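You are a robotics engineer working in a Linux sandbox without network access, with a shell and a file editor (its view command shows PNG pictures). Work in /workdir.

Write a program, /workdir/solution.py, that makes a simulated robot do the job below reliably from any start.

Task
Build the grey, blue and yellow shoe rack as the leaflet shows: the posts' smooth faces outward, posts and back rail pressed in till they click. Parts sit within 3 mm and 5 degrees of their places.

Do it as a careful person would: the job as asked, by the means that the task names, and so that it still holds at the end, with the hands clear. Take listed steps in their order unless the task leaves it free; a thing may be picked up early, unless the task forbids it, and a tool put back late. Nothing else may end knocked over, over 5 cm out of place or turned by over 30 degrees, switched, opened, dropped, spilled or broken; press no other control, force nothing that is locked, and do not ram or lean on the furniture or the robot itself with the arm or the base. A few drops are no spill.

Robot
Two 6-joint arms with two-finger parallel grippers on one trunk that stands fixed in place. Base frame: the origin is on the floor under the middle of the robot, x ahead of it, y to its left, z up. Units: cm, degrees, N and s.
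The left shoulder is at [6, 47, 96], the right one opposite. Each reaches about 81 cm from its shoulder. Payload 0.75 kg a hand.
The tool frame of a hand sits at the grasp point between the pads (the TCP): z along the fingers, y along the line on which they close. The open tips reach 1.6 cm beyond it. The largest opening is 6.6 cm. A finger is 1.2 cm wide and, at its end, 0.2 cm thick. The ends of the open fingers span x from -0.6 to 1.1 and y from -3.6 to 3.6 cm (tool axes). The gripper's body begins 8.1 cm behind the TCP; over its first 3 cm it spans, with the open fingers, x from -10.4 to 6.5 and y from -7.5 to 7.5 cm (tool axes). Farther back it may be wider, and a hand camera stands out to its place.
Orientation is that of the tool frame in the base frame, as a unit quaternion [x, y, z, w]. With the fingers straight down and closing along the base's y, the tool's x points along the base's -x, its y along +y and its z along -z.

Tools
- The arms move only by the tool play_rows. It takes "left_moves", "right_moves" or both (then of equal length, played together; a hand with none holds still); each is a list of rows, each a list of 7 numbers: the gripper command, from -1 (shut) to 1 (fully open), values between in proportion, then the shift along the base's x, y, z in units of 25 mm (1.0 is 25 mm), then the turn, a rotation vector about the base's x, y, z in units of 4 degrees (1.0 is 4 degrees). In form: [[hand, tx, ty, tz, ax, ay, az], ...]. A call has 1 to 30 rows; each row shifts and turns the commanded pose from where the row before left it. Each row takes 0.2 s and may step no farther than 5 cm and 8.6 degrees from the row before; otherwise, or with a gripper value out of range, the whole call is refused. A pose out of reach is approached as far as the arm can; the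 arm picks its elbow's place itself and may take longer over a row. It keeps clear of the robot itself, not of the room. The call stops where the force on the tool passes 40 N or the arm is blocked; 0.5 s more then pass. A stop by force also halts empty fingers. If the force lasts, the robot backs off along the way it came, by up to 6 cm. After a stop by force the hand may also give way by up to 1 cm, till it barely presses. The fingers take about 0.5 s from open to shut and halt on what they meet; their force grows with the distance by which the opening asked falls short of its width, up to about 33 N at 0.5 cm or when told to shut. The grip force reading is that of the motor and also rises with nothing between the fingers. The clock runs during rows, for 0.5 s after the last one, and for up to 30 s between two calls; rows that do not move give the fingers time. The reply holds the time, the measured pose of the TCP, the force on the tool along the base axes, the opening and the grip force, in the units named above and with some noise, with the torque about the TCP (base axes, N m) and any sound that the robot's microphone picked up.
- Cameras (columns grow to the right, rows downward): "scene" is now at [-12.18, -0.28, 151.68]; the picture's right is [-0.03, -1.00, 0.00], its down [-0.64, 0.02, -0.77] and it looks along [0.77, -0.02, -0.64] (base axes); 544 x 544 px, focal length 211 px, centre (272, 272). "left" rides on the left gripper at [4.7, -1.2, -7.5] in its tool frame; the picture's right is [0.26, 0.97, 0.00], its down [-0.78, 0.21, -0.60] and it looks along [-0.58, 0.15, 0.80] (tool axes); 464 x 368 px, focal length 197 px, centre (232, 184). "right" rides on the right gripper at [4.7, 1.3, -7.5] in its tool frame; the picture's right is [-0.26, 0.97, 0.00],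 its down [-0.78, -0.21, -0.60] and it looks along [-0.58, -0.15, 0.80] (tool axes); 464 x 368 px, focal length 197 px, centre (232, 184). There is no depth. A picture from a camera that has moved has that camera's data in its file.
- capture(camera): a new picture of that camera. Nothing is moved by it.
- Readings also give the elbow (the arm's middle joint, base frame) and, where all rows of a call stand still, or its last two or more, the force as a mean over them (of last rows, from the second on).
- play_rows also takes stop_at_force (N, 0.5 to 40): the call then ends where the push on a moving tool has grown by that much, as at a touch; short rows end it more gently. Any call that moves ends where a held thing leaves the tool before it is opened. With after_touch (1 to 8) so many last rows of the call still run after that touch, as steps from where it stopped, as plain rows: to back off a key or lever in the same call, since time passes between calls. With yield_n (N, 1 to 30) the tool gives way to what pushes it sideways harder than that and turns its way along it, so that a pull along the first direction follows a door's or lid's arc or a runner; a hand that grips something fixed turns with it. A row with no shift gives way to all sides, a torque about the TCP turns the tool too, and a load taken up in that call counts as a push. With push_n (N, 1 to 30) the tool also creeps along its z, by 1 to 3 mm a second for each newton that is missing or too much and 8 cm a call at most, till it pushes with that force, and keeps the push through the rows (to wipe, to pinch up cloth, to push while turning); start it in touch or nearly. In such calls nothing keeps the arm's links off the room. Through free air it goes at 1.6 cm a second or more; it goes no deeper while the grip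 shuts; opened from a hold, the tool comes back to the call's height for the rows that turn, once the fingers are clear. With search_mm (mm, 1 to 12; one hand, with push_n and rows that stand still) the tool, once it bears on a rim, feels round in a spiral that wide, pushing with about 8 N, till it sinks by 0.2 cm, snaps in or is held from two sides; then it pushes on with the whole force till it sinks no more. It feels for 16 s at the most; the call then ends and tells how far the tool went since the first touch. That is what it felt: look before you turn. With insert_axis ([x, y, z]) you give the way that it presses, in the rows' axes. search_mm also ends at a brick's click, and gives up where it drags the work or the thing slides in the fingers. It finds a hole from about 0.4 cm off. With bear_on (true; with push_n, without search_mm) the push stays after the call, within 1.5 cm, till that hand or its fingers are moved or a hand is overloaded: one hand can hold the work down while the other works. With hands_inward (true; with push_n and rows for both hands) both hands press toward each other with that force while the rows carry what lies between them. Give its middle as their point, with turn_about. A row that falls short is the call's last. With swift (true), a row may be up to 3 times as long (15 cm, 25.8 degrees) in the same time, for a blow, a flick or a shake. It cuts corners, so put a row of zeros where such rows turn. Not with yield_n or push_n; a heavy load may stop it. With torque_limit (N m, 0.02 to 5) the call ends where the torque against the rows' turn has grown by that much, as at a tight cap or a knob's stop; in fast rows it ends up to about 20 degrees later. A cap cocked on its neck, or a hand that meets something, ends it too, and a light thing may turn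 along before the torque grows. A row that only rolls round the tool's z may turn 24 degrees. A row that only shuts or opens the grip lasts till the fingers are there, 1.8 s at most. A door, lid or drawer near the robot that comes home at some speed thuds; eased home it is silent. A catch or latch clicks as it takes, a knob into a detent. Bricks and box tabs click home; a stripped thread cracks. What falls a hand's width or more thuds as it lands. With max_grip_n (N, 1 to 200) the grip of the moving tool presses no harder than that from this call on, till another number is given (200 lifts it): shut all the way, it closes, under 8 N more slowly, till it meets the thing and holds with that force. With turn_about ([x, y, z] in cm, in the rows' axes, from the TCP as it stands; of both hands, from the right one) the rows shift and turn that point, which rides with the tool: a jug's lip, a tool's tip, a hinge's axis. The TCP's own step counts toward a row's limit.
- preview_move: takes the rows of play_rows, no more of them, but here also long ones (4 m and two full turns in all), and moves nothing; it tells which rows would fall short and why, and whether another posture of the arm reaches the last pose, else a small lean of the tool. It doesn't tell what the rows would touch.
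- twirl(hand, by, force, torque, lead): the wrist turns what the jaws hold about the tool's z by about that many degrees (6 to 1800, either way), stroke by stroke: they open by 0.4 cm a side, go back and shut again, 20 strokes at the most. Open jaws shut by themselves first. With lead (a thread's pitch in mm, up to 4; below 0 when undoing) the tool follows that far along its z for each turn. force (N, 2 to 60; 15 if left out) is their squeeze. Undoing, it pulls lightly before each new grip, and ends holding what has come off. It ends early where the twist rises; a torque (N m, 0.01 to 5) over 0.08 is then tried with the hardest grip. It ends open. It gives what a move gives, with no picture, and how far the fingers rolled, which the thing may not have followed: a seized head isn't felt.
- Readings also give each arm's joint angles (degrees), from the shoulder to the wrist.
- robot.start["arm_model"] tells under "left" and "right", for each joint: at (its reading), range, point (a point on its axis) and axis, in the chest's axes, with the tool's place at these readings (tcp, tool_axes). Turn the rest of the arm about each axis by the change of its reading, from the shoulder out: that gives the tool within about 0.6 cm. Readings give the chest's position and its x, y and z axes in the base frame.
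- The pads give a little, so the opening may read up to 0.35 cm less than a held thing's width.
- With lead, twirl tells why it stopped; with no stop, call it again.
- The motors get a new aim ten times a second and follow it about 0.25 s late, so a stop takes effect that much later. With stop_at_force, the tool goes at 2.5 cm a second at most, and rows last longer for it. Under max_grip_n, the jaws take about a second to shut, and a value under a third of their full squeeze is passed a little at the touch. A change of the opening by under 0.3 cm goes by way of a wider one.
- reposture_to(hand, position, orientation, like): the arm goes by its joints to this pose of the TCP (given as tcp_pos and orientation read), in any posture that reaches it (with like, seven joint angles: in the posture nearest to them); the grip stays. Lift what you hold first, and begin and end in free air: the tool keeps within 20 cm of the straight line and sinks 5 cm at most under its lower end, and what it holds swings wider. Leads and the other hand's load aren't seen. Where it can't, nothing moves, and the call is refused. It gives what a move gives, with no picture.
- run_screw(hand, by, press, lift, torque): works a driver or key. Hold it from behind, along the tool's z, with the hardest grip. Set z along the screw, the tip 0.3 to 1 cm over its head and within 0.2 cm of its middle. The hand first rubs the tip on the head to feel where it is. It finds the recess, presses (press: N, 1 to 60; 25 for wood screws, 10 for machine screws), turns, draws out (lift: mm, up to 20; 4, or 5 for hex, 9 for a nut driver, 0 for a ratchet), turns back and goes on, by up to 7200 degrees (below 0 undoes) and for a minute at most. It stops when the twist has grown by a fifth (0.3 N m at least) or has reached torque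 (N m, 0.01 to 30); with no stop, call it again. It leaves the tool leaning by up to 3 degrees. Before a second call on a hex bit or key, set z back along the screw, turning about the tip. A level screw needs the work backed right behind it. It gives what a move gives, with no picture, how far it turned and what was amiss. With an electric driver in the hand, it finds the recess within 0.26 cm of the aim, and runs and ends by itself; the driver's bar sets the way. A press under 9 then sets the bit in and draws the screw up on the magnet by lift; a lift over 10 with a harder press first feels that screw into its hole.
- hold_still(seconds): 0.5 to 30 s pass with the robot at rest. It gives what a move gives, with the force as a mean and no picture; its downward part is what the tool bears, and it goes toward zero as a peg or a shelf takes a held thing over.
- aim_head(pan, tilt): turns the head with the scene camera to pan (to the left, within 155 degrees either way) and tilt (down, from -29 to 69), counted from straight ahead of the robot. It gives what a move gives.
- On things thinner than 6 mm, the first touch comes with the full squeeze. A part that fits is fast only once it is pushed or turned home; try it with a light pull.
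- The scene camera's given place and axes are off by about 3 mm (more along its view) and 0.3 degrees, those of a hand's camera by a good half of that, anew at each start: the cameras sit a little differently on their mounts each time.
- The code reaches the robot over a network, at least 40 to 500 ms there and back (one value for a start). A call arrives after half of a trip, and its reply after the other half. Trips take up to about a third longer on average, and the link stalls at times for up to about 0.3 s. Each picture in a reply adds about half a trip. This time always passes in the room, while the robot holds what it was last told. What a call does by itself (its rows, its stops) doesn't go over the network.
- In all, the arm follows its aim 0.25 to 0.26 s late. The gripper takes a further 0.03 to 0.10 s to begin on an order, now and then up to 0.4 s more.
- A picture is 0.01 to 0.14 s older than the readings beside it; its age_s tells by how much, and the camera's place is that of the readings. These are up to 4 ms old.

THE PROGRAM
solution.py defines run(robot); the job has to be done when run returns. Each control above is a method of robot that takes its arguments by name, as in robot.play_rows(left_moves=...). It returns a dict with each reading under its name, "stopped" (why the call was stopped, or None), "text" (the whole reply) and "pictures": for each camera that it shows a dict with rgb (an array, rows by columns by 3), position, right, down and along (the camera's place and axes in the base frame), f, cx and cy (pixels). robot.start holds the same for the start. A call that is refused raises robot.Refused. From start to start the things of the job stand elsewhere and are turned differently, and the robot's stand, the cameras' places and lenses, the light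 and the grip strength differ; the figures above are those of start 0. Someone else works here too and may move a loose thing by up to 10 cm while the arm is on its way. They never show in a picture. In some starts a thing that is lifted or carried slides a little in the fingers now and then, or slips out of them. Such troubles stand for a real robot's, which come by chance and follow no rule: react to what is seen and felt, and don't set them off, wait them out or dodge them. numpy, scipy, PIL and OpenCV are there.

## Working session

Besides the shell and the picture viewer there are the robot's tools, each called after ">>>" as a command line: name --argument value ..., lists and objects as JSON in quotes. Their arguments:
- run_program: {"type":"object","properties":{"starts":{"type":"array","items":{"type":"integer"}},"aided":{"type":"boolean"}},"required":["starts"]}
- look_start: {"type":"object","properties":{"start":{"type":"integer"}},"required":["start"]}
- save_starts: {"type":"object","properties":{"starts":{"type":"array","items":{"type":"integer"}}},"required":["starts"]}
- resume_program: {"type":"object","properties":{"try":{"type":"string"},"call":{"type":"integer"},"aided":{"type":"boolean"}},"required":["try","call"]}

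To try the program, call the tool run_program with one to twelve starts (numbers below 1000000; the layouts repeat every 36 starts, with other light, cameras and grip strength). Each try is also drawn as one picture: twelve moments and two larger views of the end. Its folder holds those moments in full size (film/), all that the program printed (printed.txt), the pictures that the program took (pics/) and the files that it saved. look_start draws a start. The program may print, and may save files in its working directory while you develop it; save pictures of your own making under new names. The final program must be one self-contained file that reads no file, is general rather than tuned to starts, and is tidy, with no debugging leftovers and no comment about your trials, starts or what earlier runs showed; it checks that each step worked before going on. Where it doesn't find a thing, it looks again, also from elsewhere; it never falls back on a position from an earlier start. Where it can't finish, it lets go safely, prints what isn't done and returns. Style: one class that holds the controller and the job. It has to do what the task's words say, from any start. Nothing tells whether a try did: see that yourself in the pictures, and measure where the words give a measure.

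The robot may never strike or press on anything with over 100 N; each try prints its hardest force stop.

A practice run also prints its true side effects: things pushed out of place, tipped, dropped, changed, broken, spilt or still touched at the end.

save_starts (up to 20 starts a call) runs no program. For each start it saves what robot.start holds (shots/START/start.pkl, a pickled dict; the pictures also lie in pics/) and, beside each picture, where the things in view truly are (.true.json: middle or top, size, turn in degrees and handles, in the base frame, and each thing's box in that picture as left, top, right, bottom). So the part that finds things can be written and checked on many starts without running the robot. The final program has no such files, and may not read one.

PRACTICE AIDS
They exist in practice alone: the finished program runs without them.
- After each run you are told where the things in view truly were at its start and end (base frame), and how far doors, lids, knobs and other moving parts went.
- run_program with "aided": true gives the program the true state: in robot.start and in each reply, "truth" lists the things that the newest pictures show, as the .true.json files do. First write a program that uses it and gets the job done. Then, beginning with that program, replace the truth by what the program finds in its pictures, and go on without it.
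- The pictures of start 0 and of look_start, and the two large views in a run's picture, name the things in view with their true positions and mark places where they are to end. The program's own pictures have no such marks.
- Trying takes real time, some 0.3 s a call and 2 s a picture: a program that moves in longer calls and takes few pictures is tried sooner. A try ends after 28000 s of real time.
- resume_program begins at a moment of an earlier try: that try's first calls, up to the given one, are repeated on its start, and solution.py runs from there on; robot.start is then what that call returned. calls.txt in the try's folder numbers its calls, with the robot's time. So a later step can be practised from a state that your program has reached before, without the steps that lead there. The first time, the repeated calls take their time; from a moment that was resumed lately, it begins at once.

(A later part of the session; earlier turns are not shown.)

```bash
cd /workdir && wc -l src/*.py dev/*.py && cat dev/mk.sh && cat src/a_geom.py
```

```text
   198 src/a_geom.py
   331 src/b_see.py
   132 src/c_arm.py
   213 src/d_kit.py
   277 src/e_core.py
   114 src/f_plan.py
    80 src/g_hands.py
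    84 src/h_fit.py
    92 src/i_survey.py
    52 src/j_find.py
    32 dev/armfit.py
   107 dev/base.py
    14 dev/crop.py
    18 dev/dv.py
    18 dev/e1.py
    27 dev/e2.py
    32 dev/e3.py
    40 dev/e4.py
    38 dev/e5.py
    32 dev/e6.py
    28 dev/fake.py
    63 dev/fitshape.py
    21 dev/kin.py
    13 dev/mont.py
    16 dev/off.py
    41 dev/plan.py
     7 dev/rawpic.py
    73 dev/shapes.py
     9 dev/surv.py
   106 dev/tail.py
     7 dev/tr.py
    27 dev/x1.py
    28 dev/x2.py
    21 dev/x3.py
    37 dev/x4.py
    52 dev/x5.py
    16 dev/x6.py
    23 dev/x7.py
    43 dev/x8.py
     9 dev/x9.py
  2571 total
#!/bin/bash
# mk.sh experiment-file : build a development solution.py
cd /workdir; cat src/*.py dev/tail.py "$@" > solution.py; python3 -c "import ast;ast.parse(open('solution.py').read())"
from functools import cache
from types import SimpleNamespace as Rec

import cv2
import numpy as np
from scipy.linalg import block_diag
from scipy.ndimage import gaussian_filter
from scipy.sparse.csgraph import dijkstra
from scipy.spatial.transform import Rotation

EX, EY, EZ = np.eye(3)


class Trouble(Exception):
    """A step did not work out."""


# ---------------------------------------------------------------- poses

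def rot(vector):
    """Rotation matrix of a rotation vector in degrees."""
    return cv2.Rodrigues(np.radians(np.asarray(vector, float)))[0]


def rotvec(matrix):
    return Rotation.from_matrix(matrix[:3, :3]).as_rotvec(degrees=True)


def frame(position=(0, 0, 0), rotation=None):
    """Pose matrices (any leading shape) of positions and rotations."""
    position, rotation = np.asarray(position, float), np.eye(3) if rotation is None else rotation
    T = np.zeros(np.broadcast_shapes(position.shape[:-1], rotation.shape[:-2]) + (4, 4))
    T[..., :3, :3], T[..., :3, 3], T[..., 3, 3] = rotation, position, 1
    return T


def upright(x, y, z, yaw=0.0):
    return frame((x, y, z), rot((0, 0, yaw)))


def inv(T):
    back = np.swapaxes(T[..., :3, :3], -1, -2)
    return frame(-(back @ T[..., :3, 3:])[..., 0], back)


def apply(T, points):
    """Points moved by a pose; a stack of poses gives a stack of point sets."""
    shift = T[:3, 3] if T.ndim == 2 else T[..., None, :3, 3]
    return np.asarray(points, float) @ np.swapaxes(T[..., :3, :3], -1, -2) + shift


def moved(T, shift=(0, 0, 0), turn=(0, 0, 0), about=None):
    """T shifted and turned along the base axes; the turn is about its origin or the given point."""
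    pivot = T[:3, 3] if about is None else np.asarray(about, float)
    R = rot(turn)
    return frame(pivot + R @ (T[:3, 3] - pivot) + shift, R @ T[:3, :3])


def gap(A, B):
    """Shift (cm) and turn (degrees) that take pose A to pose B, in the base axes."""
    return B[:3, 3] - A[:3, 3], rotvec(B[:3, :3] @ A[:3, :3].T)


def norm(v):
    return np.linalg.norm(v, axis=-1)


def unit(v):
    v = np.asarray(v, float)
    return v / np.maximum(norm(v), 1e-12)[..., None]


def yaw_of(T):
    return np.degrees(np.arctan2(T[1, 0] - T[0, 1], T[0, 0] + T[1, 1]))


def tilt_of(T):
    return np.degrees(np.arccos(np.clip(T[2, 2], -1, 1)))


def wrap(angle):
    return (angle + 180) % 360 - 180


# ---------------------------------------------------------------- meshes

def loft(rings):
    """Closed surface through a stack of rings; ring points i and -1-i face each other."""
    rings = np.asarray(rings, float)
    n, m = rings.shape[:2]
    faces = []
    for k in range(n - 1):
        for i in range(m):
            a, b = k * m + i, k * m + (i + 1) % m
            faces += [(a, b, b + m), (a, b + m, a + m)]
    top = (n - 1) * m
    for i in range(m // 2 - 1):
        a, b, c, d = i, i + 1, m - 2 - i, m - 1 - i
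        faces += [(a, c, b), (a, d, c), (top + a, top + b, top + c), (top + a, top + c, top + d)]
    V, F = rings.reshape(-1, 3), np.array(faces)
    if np.einsum('ij,ij', V[F[:, 0]], np.cross(V[F[:, 1]], V[F[:, 2]])) < 0:
        F = F[:, ::-1]
    return V, F


def prism(outline, z0, z1):
    return loft([[(x, y, z) for x, y in outline] for z in (z0, z1)])


def block(x0, x1, y0, y1, z0, z1):
    return prism([(x0, y0), (x1, y0), (x1, y1), (x0, y1)], z0, z1)


def mesh(pieces, marks=()):
    """Triangles with their edges; marks are outlines of dark openings, counter-clockwise from outside."""
    starts = np.cumsum([0] + [len(v) for v, _ in pieces])
    V = np.vstack([v for v, _ in pieces])
    F = np.vstack([f + s for (_, f), s in zip(pieces, starts)])
    N = unit(np.cross(V[F[:, 1]] - V[F[:, 0]], V[F[:, 2]] - V[F[:, 0]]))
    owner = {(a, b): k for k, f in enumerate(F.tolist()) for a, b in zip(f, f[1:] + f[:1])}
    E = np.array([(a, b, k, owner[b, a]) for (a, b), k in owner.items() if a < b])
    left, right = N[E[:, 2]], N[E[:, 3]]
    bend = np.sum(left * right, 1)
    convex = np.sum(np.cross(left, right) * (V[E[:, 1]] - V[E[:, 0]]), 1) > 0
    keep = convex & (bend < 0.99999)
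    ends, left, right, sharp = V[E[keep, :2]], left[keep], right[keep], bend[keep] < 0.6
    index = E[keep, :2]
    is_mark = np.zeros(len(ends), bool)
    for outline in marks:
        P = np.asarray(outline, float)
        up = np.tile(unit(np.cross(P[1] - P[0], P[2] - P[1])), (len(P), 1))
        ids = len(V) + np.arange(len(P))
        V = np.vstack([V, P])
        index = np.vstack([index, np.column_stack([ids, np.roll(ids, -1)])])
        left, right = np.vstack([left, up]), np.vstack([right, up])
        sharp, is_mark = np.append(sharp, [True] * len(P)), np.append(is_mark, [True] * len(P))
    return Rec(V=V, F=F, N=N, index=index, left=left, right=right, sharp=sharp, mark=is_mark,
               middle=(V.min(0) + V.max(0)) / 2)


# ---------------------------------------------------------------- solids: sets of boxes, for clearance and shadows

def boxes(bounds, T=np.eye(4)):
    """Boxes from rows (x0, x1, y0, y1, z0, z1) given in the frame T."""
    bounds = np.array(bounds, float).reshape(-1, 3, 2)
    return Rec(T=T @ frame(bounds.mean(2)), half=np.abs(np.diff(bounds)[..., 0]) / 2)


def joined(solids):
    return Rec(T=np.concatenate([s.T for s in solids]), half=np.concatenate([s.half for s in solids]))


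def carried(T, solid, grow=0.0):
    return Rec(T=T @ solid.T, half=solid.half + grow)


def beads(solid, least=0.3):
    """Spheres (x, y, z, radius) that fill a solid."""
    found = []
    for T, half in zip(solid.T, solid.half):
        radius = max(half.min(), least)
        span = np.maximum(half - 0.9 * radius, 0)
        axes = [np.linspace(-s, s, int(np.ceil(s / radius - 0.3)) + 1) if s > 0.3 * radius else [0] for s in span]
        points = apply(T, np.stack(np.meshgrid(*axes), -1).reshape(-1, 3))
        found.append(np.column_stack([points, np.full(len(points), radius)]))
    return np.vstack(found)


def clearance(points, radii, solid, limit=4.0):
    """Least distance (up to the limit) between each set of spheres, points[k], and a solid."""
    flat = points.reshape(-1, 3).astype(np.float32)
    radii = np.broadcast_to(radii, points.shape[:-1]).reshape(-1).astype(np.float32)
    reach = np.einsum('kij,kj->ki', np.abs(solid.T[:, :3, :3]), solid.half) + limit + radii.max()
    low, high = solid.T[:, :3, 3] - reach, solid.T[:, :3, 3] + reach
    least, (x, y, z) = np.full(len(flat), limit, np.float32), np.ascontiguousarray(flat.T)
    for k in np.flatnonzero(np.all((low < (x.max(), y.max(), z.max())) & (high > (x.min(), y.min(), z.min())), 1)):
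        (x0, y0, z0), (x1, y1, z1) = low[k].tolist(), high[k].tolist()
        near = np.flatnonzero((z < z1) & (y > y0) & (y < y1) & (x > x0) & (x < x1) & (z > z0))
        out = np.abs(solid.T[k, :3, :3].T @ (flat[near] - solid.T[k, :3, 3]).T) - solid.half[k, :, None]
        distance = np.sqrt(np.sum(np.maximum(out, 0) ** 2, 0)) + np.minimum(out.max(0), 0)
        least[near] = np.minimum(least[near], distance - radii[near])
    return least.reshape(points.shape[:-1]).min(-1)


def shadowed(eye, points, solid, allowance=0.4):
    """Which points a solid hides from the eye; what lies just within its surface doesn't count."""
    rays = points - eye
    length = norm(rays)
    offset = solid.T[:, :3, 3] - eye
    along = offset @ (rays / length[:, None]).T
    k, i = np.nonzero(np.sum(offset ** 2, 1)[:, None] - along ** 2 < np.sum(solid.half ** 2, 1)[:, None])
    start = -np.einsum('ki,kij->kj', offset, solid.T[:, :3, :3])[k]
    step = np.einsum('ki,kij->kj', rays[i], solid.T[k, :3, :3]) + 1e-9
    a, b = (-solid.half[k] - start) / step, (solid.half[k] - start) / step
    enter, leave = np.minimum(a, b).max(1), np.maximum(a, b).min(1)
    hidden = np.zeros(len(points), bool)
    hidden[i[(enter < leave) & (leave > 0) & (enter < 1 - allowance / length[i])]] = True
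    return hidden
```

```bash
cd /workdir && cat src/b_see.py
```

```text
# ---------------------------------------------------------------- pictures

def ramp(value, low, high):
    return np.clip((value - low) / (high - low), 0, 1)


def camera_pose(picture):
    left, _, right = np.linalg.svd(np.column_stack([picture['right'], picture['down'], picture['along']]))
    return frame(picture['position'], left @ right)


def lens_of(picture):
    return Rec(f=picture['f'], centre=np.array([picture['cx'], picture['cy']]) - 0.5, size=np.array(picture['rgb'].shape[1::-1]))


def guess_grey(picture, bluish):
    """A first idea of the grey plastic's colour, from the cast on the robot's own dark parts."""
    rgb = picture['rgb'].astype(np.float32)
    cast = rgb[(rgb.max(2) > 20) & (rgb.max(2) < 80)].mean(0) + 3
    return (165 * cast / cast[1] * np.exp([-bluish, 0, bluish])).astype(np.float32)


def make_view(picture, grey):
    """A picture prepared for fitting; grey is the plastic's colour as this camera sees it."""
    rgb = picture['rgb'].astype(np.float32)
    view = Rec(rgb=rgb, image=np.sqrt(rgb / 255), T=camera_pose(picture), free=np.ones(rgb.shape[:2], np.float32), screens={},
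               **vars(lens_of(picture)))
    paint(view, grey)
    return view


def paint(view, grey):
    """Work out for every pixel how well it matches each of the kit's colours."""
    red, green, blue = (np.log(cv2.GaussianBlur(view.rgb, (0, 0), 0.7) + 3) - np.log(grey + 3)).transpose(2, 0, 1)
    cool, fresh = blue - red, 2 * green - red - blue
    is_blue = ramp(cool, 0.25, 0.5)
    is_yellow = ramp(-cool, 0.4, 0.55) * ramp(fresh, 0.3, 0.48)
    is_grey = ramp(cool - 0.15 * np.maximum(green, -0.4), -0.12, -0.03) * (1 - is_blue) * ramp(-fresh, -0.5, -0.3) * ramp(green, -2.0, -1.5)
    is_grey *= ramp(-view.rgb.min(2), -250, -238)
    is_wood = ramp(-cool, 0.25, 0.36) * (1 - is_yellow) * ramp(green, -1.0, -0.7) * ramp(fresh, -0.1, 0.0)
    dark = ramp(cv2.dilate(green, np.ones((9, 9))) - green, 0.2, 0.6)
    colours = {'blue': is_blue, 'yellow': is_yellow, 'grey': is_grey, 'wood': is_wood, 'hole': dark}
    view.colours = {name: value.astype(np.float32) for name, value in colours.items()}
    view.cache = {}


def clear_of_fingers(view, mount, width):
    """Mask of a hand camera's picture that leaves out its own fingers."""
    rings = ((1.6, -0.45, 0.85, 0, 0.25), (-4.4, -2.3, 2.6, 0.2, 2.2), (-5.6, -2.5, 2.6, 0.4, 2.4), (-7.5, -2, 2, 0.4, 2.4))
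    free = np.ones(view.size[::-1], np.uint8)
    for s in (1, -1):
        corners = [(x, s * (width / 2 + y), z) for z, x0, x1, y0, y1 in rings for x in (x0, x1) for y in (y0, y1)]
        cv2.fillConvexPoly(free, cv2.convexHull(np.round(pixels(view, apply(inv(mount), corners))).astype(np.int32)), 0)
    return cv2.erode(free, np.ones((9, 9))).astype(np.float32)


def blurred(view, name, scale):
    """A colour map, or the stack of edge maps for eight directions, smoothed over so many pixels."""
    if (name, scale) not in view.cache:
        if name != 'edges':
            maps = cv2.GaussianBlur(view.colours[name] * view.free, (0, 0), scale)
        elif scale:
            maps = cv2.GaussianBlur(blurred(view, name, 0), (0, 0), scale)
        else:
            smooth = cv2.GaussianBlur(view.image, (0, 0), 0.8)
            gx, gy = cv2.Sobel(smooth, -1, 1, 0) / 8, cv2.Sobel(smooth, -1, 0, 1) / 8
            xx, xy, yy = [np.einsum('ijk,ijk->ij', a, b) for a, b in ((gx, gx), (gx, gy), (gy, gy))]
            strength = np.sqrt(xx + yy)
            thin = strength / (0.012 + cv2.dilate(strength, np.ones((5, 5))))
            weight = thin ** 2 * view.free / np.maximum(np.hypot(xx - yy, 2 * xy), 1e-9)
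            angle = np.arange(8) * np.pi / 4
            turns = np.array([np.cos(angle), np.sin(angle)], np.float32)
            maps = (255 * np.maximum(np.dstack([(xx - yy) * weight, 2 * xy * weight]) @ turns, 0) ** 2).astype(np.uint8)
        view.cache[name, scale] = maps
    return view.cache[name, scale]


def pixels(view, points):
    """Picture coordinates of points given in the camera's frame."""
    return points[..., :2] / np.maximum(points[..., 2:], 0.3) * view.f + view.centre


def lookup(image, uv):
    shape = uv.shape[:-1]
    if not uv.size:
        return np.zeros(shape + image.shape[2:], np.float32)
    grid = np.clip(uv, -9, 9999).astype(np.float32).reshape(-1, shape[-1], 2)
    return cv2.remap(image, grid, None, cv2.INTER_LINEAR, borderMode=cv2.BORDER_REPLICATE).reshape(shape + image.shape[2:])


def inside(view, uv, margin=4):
    return np.all((uv > margin) & (uv < view.size - 1 - margin), -1)


def biggest_patch(view, colour, height, low, high):
    """Middle of the largest patch of a colour within bounds on a level plane."""
    x, y = np.meshgrid(np.arange(low[0], high[0], 0.5), np.arange(low[1], high[1], 0.5))
    uv = pixels(view, apply(inv(view.T), np.dstack([x, y, np.full_like(x, height)])))
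    mask = (lookup(view.colours[colour], uv) > 0.5) & inside(view, uv)
    mask = cv2.morphologyEx(cv2.morphologyEx(mask.astype(np.uint8), cv2.MORPH_CLOSE, np.ones((3, 3))), cv2.MORPH_OPEN, np.ones((13, 13)))
    count, _, stats, middles = cv2.connectedComponentsWithStats(mask)
    if count < 2:
        raise Trouble(f'no {colour} shelf is to be seen')
    return np.r_[low + 0.5 * middles[1 + stats[1:, 4].argmax()], height]


def select(samples, keep):
    return Rec(**{name: value[keep] for name, value in vars(samples).items()})


def depth_at(view, shape, T, uv):
    """Depth of a mesh (at pose T in the base frame) along the rays through the pixels; inf where they miss it."""
    depth = np.full(len(uv), np.inf)
    T = inv(view.T) @ T
    X, some = apply(T, shape.V), np.arange(len(uv))
    if X[:, 2].min() > 0.5:
        corners = pixels(view, X)
        some = np.flatnonzero(np.all((uv >= corners.min(0)) & (uv <= corners.max(0)), 1))
    if not len(some) or X[:, 2].max() < 0:
        return depth
    tri, normal = X[shape.F], shape.N @ T[:3, :3].T
    offset = np.sum(normal * tri[:, 0], 1)
    keep = (offset < 0) & (tri[:, :, 2].max(1) > 0)
    tri, normal, offset = tri[keep], normal[keep], offset[keep]
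    rays = np.column_stack([(uv[some] - view.centre) / view.f, np.ones(len(some))]).astype(np.float32)
    sides = np.cross(np.roll(tri, -1, 1), tri).astype(np.float32)
    i, k = np.nonzero((rays @ sides[:, 0].T >= 0) & (rays @ sides[:, 1].T >= 0) & (rays @ sides[:, 2].T >= 0))
    np.minimum.at(depth, some[i], offset[k] / np.minimum(np.sum(rays[i] * normal[k], 1), -1e-9))
    return depth


def in_sight(view, points, skip=()):
    """Which points lie in the picture with no known thing, other than those to skip, in front of them."""
    X = apply(inv(view.T), points)
    uv = pixels(view, X)
    seen = inside(view, uv) & (X[:, 2] > 2) & (lookup(view.free, uv) > 0.9)
    screens = [solid for name, solid in view.screens.items() if name not in skip]
    if screens and seen.any():
        seen[seen] = ~shadowed(view.T[:3, 3], points[seen], joined(screens))
    return seen


RIM, CREASE, HOLE = range(3)


def outline(view, body, T, spacing):
    """Points along those edges of a body at pose T that the view shows."""
    shape, C = body.shape, inv(view.T) @ T
    eye = inv(C)[:3, 3]
    A, B = shape.V[shape.index[:, 0]], shape.V[shape.index[:, 1]]
    front_l, front_r = np.sum((eye - A) * shape.left, 1) > 0, np.sum((eye - A) * shape.right, 1) > 0
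    rim = front_l != front_r
    a, b = apply(C, A), apply(C, B)
    edges = np.flatnonzero((rim | (shape.sharp & front_l)) & (np.maximum(a[:, 2], b[:, 2]) > 2))
    a, b = a[edges], b[edges]
    length = norm(np.cross(b - a, unit(a + b))) * view.f / np.maximum((a[:, 2] + b[:, 2]) / 2, 5)
    length *= np.where(shape.mark[edges], max(1.0, spacing / 1.5), 1)
    count = np.diff(np.floor(np.r_[0, np.cumsum(length)] / spacing + 0.5)).astype(int)
    edge = np.repeat(edges, count)
    t = (np.arange(count.sum()) - np.repeat(np.cumsum(count) - count, count) + 0.5) / np.repeat(count, count)
    samples = Rec(point=A[edge] + t[:, None] * (B - A)[edge], edge=edge, t=t,
                  along=unit(B - A)[edge] * np.where(front_l[edge], 1, -1)[:, None],
                  kind=np.where(shape.mark[edge], HOLE, np.where(rim[edge], RIM, CREASE)))
    X, uv, normal, _ = placed(view, T, samples, np.zeros(3))
    seen = in_sight(view, apply(T, samples.point), [body.name])
    some = np.flatnonzero(seen)
    beside = uv + 0.3 * normal * (samples.kind == RIM)[:, None]
    seen[some] = depth_at(view, shape, T, beside[some]) > X[some, 2] * 0.99 - 0.1
    return select(samples, seen)


def placed(view, T, samples, pivot):
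    """Camera coordinates, pixels and outward normals of outline points, and how the points move along
    those normals as the body shifts (cm) and turns (degrees) about the pivot."""
    C = inv(view.T) @ T
    X = apply(C, samples.point)
    uv = pixels(view, X)
    tangent = unit(pixels(view, X + 0.01 * samples.along @ C[:3, :3].T) - uv)
    normal = np.column_stack([-tangent[:, 1], tangent[:, 0]])
    depth = np.maximum(X[:, 2:], 0.5)
    pull = np.column_stack([normal, -np.sum(normal * X[:, :2], 1) / depth[:, 0]]) * view.f / depth @ view.T[:3, :3].T
    return X, uv, normal, np.hstack([pull, np.radians(np.cross(apply(T, samples.point) - pivot, pull))])


def measure(view, colour, kind, uv, normal, reach):
    """Offset along the normal to the best edge within reach of each point, and the trust put in it."""
    offsets = np.arange(-reach - 2, reach + 2.01, 0.5)
    line, aside = uv[:, None] + offsets[:, None] * normal[:, None], normal[:, None, ::-1] * (1, -1)
    middle, flank_a, flank_b = (lookup(view.image, line + k * aside) for k in (0, 1, -1))
    profile = (middle + flank_a + flank_b) / 3
    step = profile[:, 2:] - profile[:, :-2]
    strength = norm(step)
    peak = (strength[:, 3:-3] >= strength[:, 4:-2]) & (strength[:, 3:-3] >= strength[:, 2:-4])
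    match = lookup(view.colours[colour], line)
    fitting = np.where((kind == RIM)[:, None], 0.35 + 0.65 * match[:, :-8] * (1 - 0.5 * match[:, 8:]), 0.7)
    fitting = np.where((kind == HOLE)[:, None], step[:, 3:-3].sum(-1) > 0, fitting)
    skew = norm(flank_a - flank_b)[:, 4:-4] / 2
    value = ramp(strength[:, 3:-3] - skew, 0.008, 0.05) * peak * fitting
    k = (value * np.exp(-(offsets[4:-4] / reach) ** 2)).argmax(1)
    i = np.arange(len(k))
    a, b, c = strength[i, k + 2], strength[i, k + 3], strength[i, k + 4]
    return offsets[k + 4] + np.clip(0.25 * (a - c) / np.minimum(a - 2 * b + c, -1e-6), -0.3, 0.3), value[i, k]


def stirred(T, twists, pivot):
    """Poses that come of T by twists (shift in cm, turn in degrees about the pivot, base axes)."""
    R = Rotation.from_rotvec(twists[..., 3:], degrees=True).as_matrix()
    return frame(pivot + twists[..., :3] + R @ (T[:3, 3] - pivot), R @ T[:3, :3])


def twist_to(T, goal, pivot):
    R = goal[:3, :3] @ T[:3, :3].T
    return np.r_[goal[:3, 3] - pivot - R @ (T[:3, 3] - pivot), rotvec(R)]


def search(sights, cov, rng, count=2000):
    """Move the sights (a body at pose T in a view, each) together, within their joint spread cov,
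    to where outlines and colours match best. Tells whether there was room to search."""
    outlines = [outline(s.view, s.body, s.T, 3) for s in sights]
    outlines = [select(samples, samples.kind != CREASE) for samples in outlines]
    shares = np.sqrt([len(samples.kind) for samples in outlines])
    if shares.max() < 3:
        return False
    sets, effect = [], np.zeros_like(cov)
    for k, (s, samples) in enumerate(zip(sights, outlines)):
        samples = select(samples, rng.permutation(len(samples.kind))[:int(180 * shares[k] / shares.sum())])
        if len(samples.kind):
            _, _, normal, slope = placed(s.view, s.T, samples, s.pivot)
            effect[6 * k:6 * k + 6, 6 * k:6 * k + 6] = slope.T @ slope
            sets.append((k, s, samples, normal))
    total, root = sum(len(samples.kind) for _, _, samples, _ in sets), np.linalg.cholesky(cov)
    power, ways = np.linalg.eigh(root.T @ effect @ root / total)
    if power.sum() < 1.5:
        return False
    power, ways = power[power > 0.1], (root @ ways[:, power > 0.1]).T.reshape(-1, len(sights), 6)
    cloud = rng.normal(size=(count if power.sum() > 25 else count // 3, len(power)))
    cloud *= rng.uniform(0.5, 1.5, (len(cloud), 1))
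    cloud[0] = 0
    for scale in [s for s in (6, 4, 3, 2, 1.4, 1, 1) if s <= max(np.sqrt(power.sum()) / 2.2, 1)]:
        score = -0.004 * total * np.sum(cloud ** 2, 1)
        for k, s, samples, normal in sets:
            score += likeness(s.view, s.body.colour, stirred(s.T, cloud @ ways[:, k], s.pivot), samples, normal, scale)
        best = cloud[np.argsort(-score)[:20]]
        steps = rng.normal(size=(600, len(power))) * rng.uniform(0.3, 1.6, (600, 1)) / np.sqrt(3 + 5 * power / scale ** 2)
        cloud = np.vstack([best, np.repeat(best, 30, 0) + steps])
    for k, s in enumerate(sights):
        s.T = stirred(s.T, best[0] @ ways[:, k], s.pivot)
    return True


def likeness(view, colour, poses, samples, normal, scale):
    """For each pose, how well the outline's points meet edges and the body's colour, at a blur of scale pixels."""
    C = (inv(view.T) @ poses).astype(np.float32)
    x, y, z = (C[:, k, :3] @ samples.point.T.astype(np.float32) + C[:, k, 3:] for k in range(3))
    z = view.f / np.maximum(z, 1)
    (cx, cy), (width, height) = view.centre.tolist(), view.size.tolist()
    u, v = np.clip(x * z + cx, 0, width - 1), np.clip(y * z + cy, 0, height - 1)
    rim, (du, dv) = samples.kind == RIM, (normal.T * (scale + 0.6)).astype(np.float32)
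    paint_map = blurred(view, colour, 0.7 * scale)
    score = cv2.remap(paint_map, u - du, v - dv, cv2.INTER_LINEAR) - 0.8 * cv2.remap(paint_map, u + du, v + dv, cv2.INTER_LINEAR)
    score = score @ rim.astype(np.float32)
    if not rim.all():
        score += 1.5 * cv2.remap(blurred(view, 'hole', scale), u[:, ~rim], v[:, ~rim], cv2.INTER_LINEAR).sum(1)
    turn = np.round(np.arctan2(dv, du) * 8 / np.pi).astype(np.int32) % 8
    cell = ((v + 0.5).astype(np.int32) * width + (u + 0.5).astype(np.int32)) * 8 + turn
    return score + 1.5 / 255 * (1 + 0.8 * scale) ** 0.7 * blurred(view, 'edges', 0.8 * scale).take(cell).sum(1)


def refine(sights, cov, reaches=(3, 2.5, 2, 1.5)):
    """Least-squares fit of the sights' outlines to the edges, with the joint spread cov about their expected
    poses. Notes in each what its picture tells (info, pull) and the share of its outline that found an edge."""
    outlines = [outline(s.view, s.body, s.T, 2.5) for s in sights]
    prior = np.linalg.inv(cov)
    for reach in reaches:
        for s, samples in zip(sights, outlines):
            _, uv, normal, s.slope = placed(s.view, s.T, samples, s.pivot)
            s.offset, s.trust = measure(s.view, s.body.colour, samples.kind, uv, normal, reach)
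            # Neighbouring points err alike, so a long outline counts for less than its number of points.
            s.weight = s.trust * np.where(samples.kind == CREASE, 0.3, 1) / (0.7 + 0.004 * s.trust.sum())
        start = np.concatenate([twist_to(s.expected, s.T, s.pivot) for s in sights])
        change = np.zeros((len(sights), 6))
        for _ in range(4):
            for s, step in zip(sights, change):
                weighted = s.slope.T * s.weight / (1 + ((s.offset - s.slope @ step) / (0.4 * reach)) ** 2) ** 2
                s.info, s.pull = weighted @ s.slope, weighted @ s.offset
            change = np.linalg.solve(block_diag(*[s.info for s in sights]) + prior,
                                     np.concatenate([s.pull for s in sights]) - prior @ start).reshape(-1, 6)
        for s, step in zip(sights, change):
            s.T, s.pull, s.offset = stirred(s.T, step, s.pivot), s.pull - s.info @ step, s.offset - s.slope @ step
    for s, samples in zip(sights, outlines):
        hit = (np.abs(s.offset) < 1) * ramp(s.trust, 0, 0.3)
        main, holes = samples.kind != CREASE, samples.kind == HOLE
        s.count, s.support, s.holes = main.sum(), hit[main].sum() / max(main.sum(), 1), np.array([hit[holes].sum(), holes.sum()])


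def silhouette(view, shape, T):
    """Mask of the pixels that a mesh covers."""
    mask, X = np.zeros(view.size[::-1], np.uint8), apply(inv(view.T) @ T, shape.V)
    corners = np.round(np.clip(pixels(view, X), -3000, 3000) * 4).astype(np.int32)
    front = np.sum((shape.N @ (view.T[:3, :3].T @ T[:3, :3]).T) * X[shape.F[:, 0]], 1) < 0
    for face in shape.F[front & (X[shape.F, 2].min(1) > 0.3)]:
        cv2.fillConvexPoly(mask, corners[face], 1, shift=2)
    return mask


def best_line(volume, length, rng):
    """Middle (in cells) and direction of the line of that length that lies best in a volume, and its mean value."""
    ways = [rot((0, 0, yaw)) @ rot((0, pitch, 0)) @ EX for yaw in range(0, 180, 9) for pitch in (-14, 0, 14)]
    ways = np.array(ways + [rot((0, 0, yaw)) @ rot((0, tilt, 0)) @ EZ for yaw in range(0, 360, 45) for tilt in (3, 16, 35)])
    middles = rng.permutation(np.argwhere(volume > 0.5 * volume.max()))[:1500]
    steps = np.round(ways[:, None] * np.linspace(-0.5, 0.5, 13)[:, None] * length).astype(int)
    cells = np.clip(middles[:, None, None] + steps, 0, np.array(volume.shape) - 1)
    score = volume[cells[..., 0], cells[..., 1], cells[..., 2]].mean(-1)
    i, k = np.unravel_index(score.argmax(), score.shape)
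    return middles[i], ways[k], score[i, k]


def ribs_agree(view, thing, T):
    """Evidence, and its weight, that a post shows ribs where its inner face would be and none on its smooth one."""
    eye = apply(inv(T), view.T[:3, 3])
    facing = unit(eye - (0, 0, 6.5))[0]
    weight = ramp(abs(facing), 0.4, 0.7) * ramp(-norm(eye), -50, -30)
    points = apply(T, [(-0.05 if facing > 0 else -WALL, y, z) for y in (-0.5, 0, 0.5) for z in np.arange(2.0, 11.5, 0.4)])
    points = points[in_sight(view, points, [thing.name])]
    if len(points) < 30 or not weight:
        return np.zeros(2)
    uv = [pixels(view, apply(inv(view.T), points + step * T[:3, 2])) for step in (-0.35, 0, 0.35)]
    before, at, after = (np.log(lookup(view.image, spot).mean(1) + 0.05) for spot in uv)
    return np.array([np.abs(before + after - 2 * at).mean() * np.sign(-facing), 1]) * weight
```

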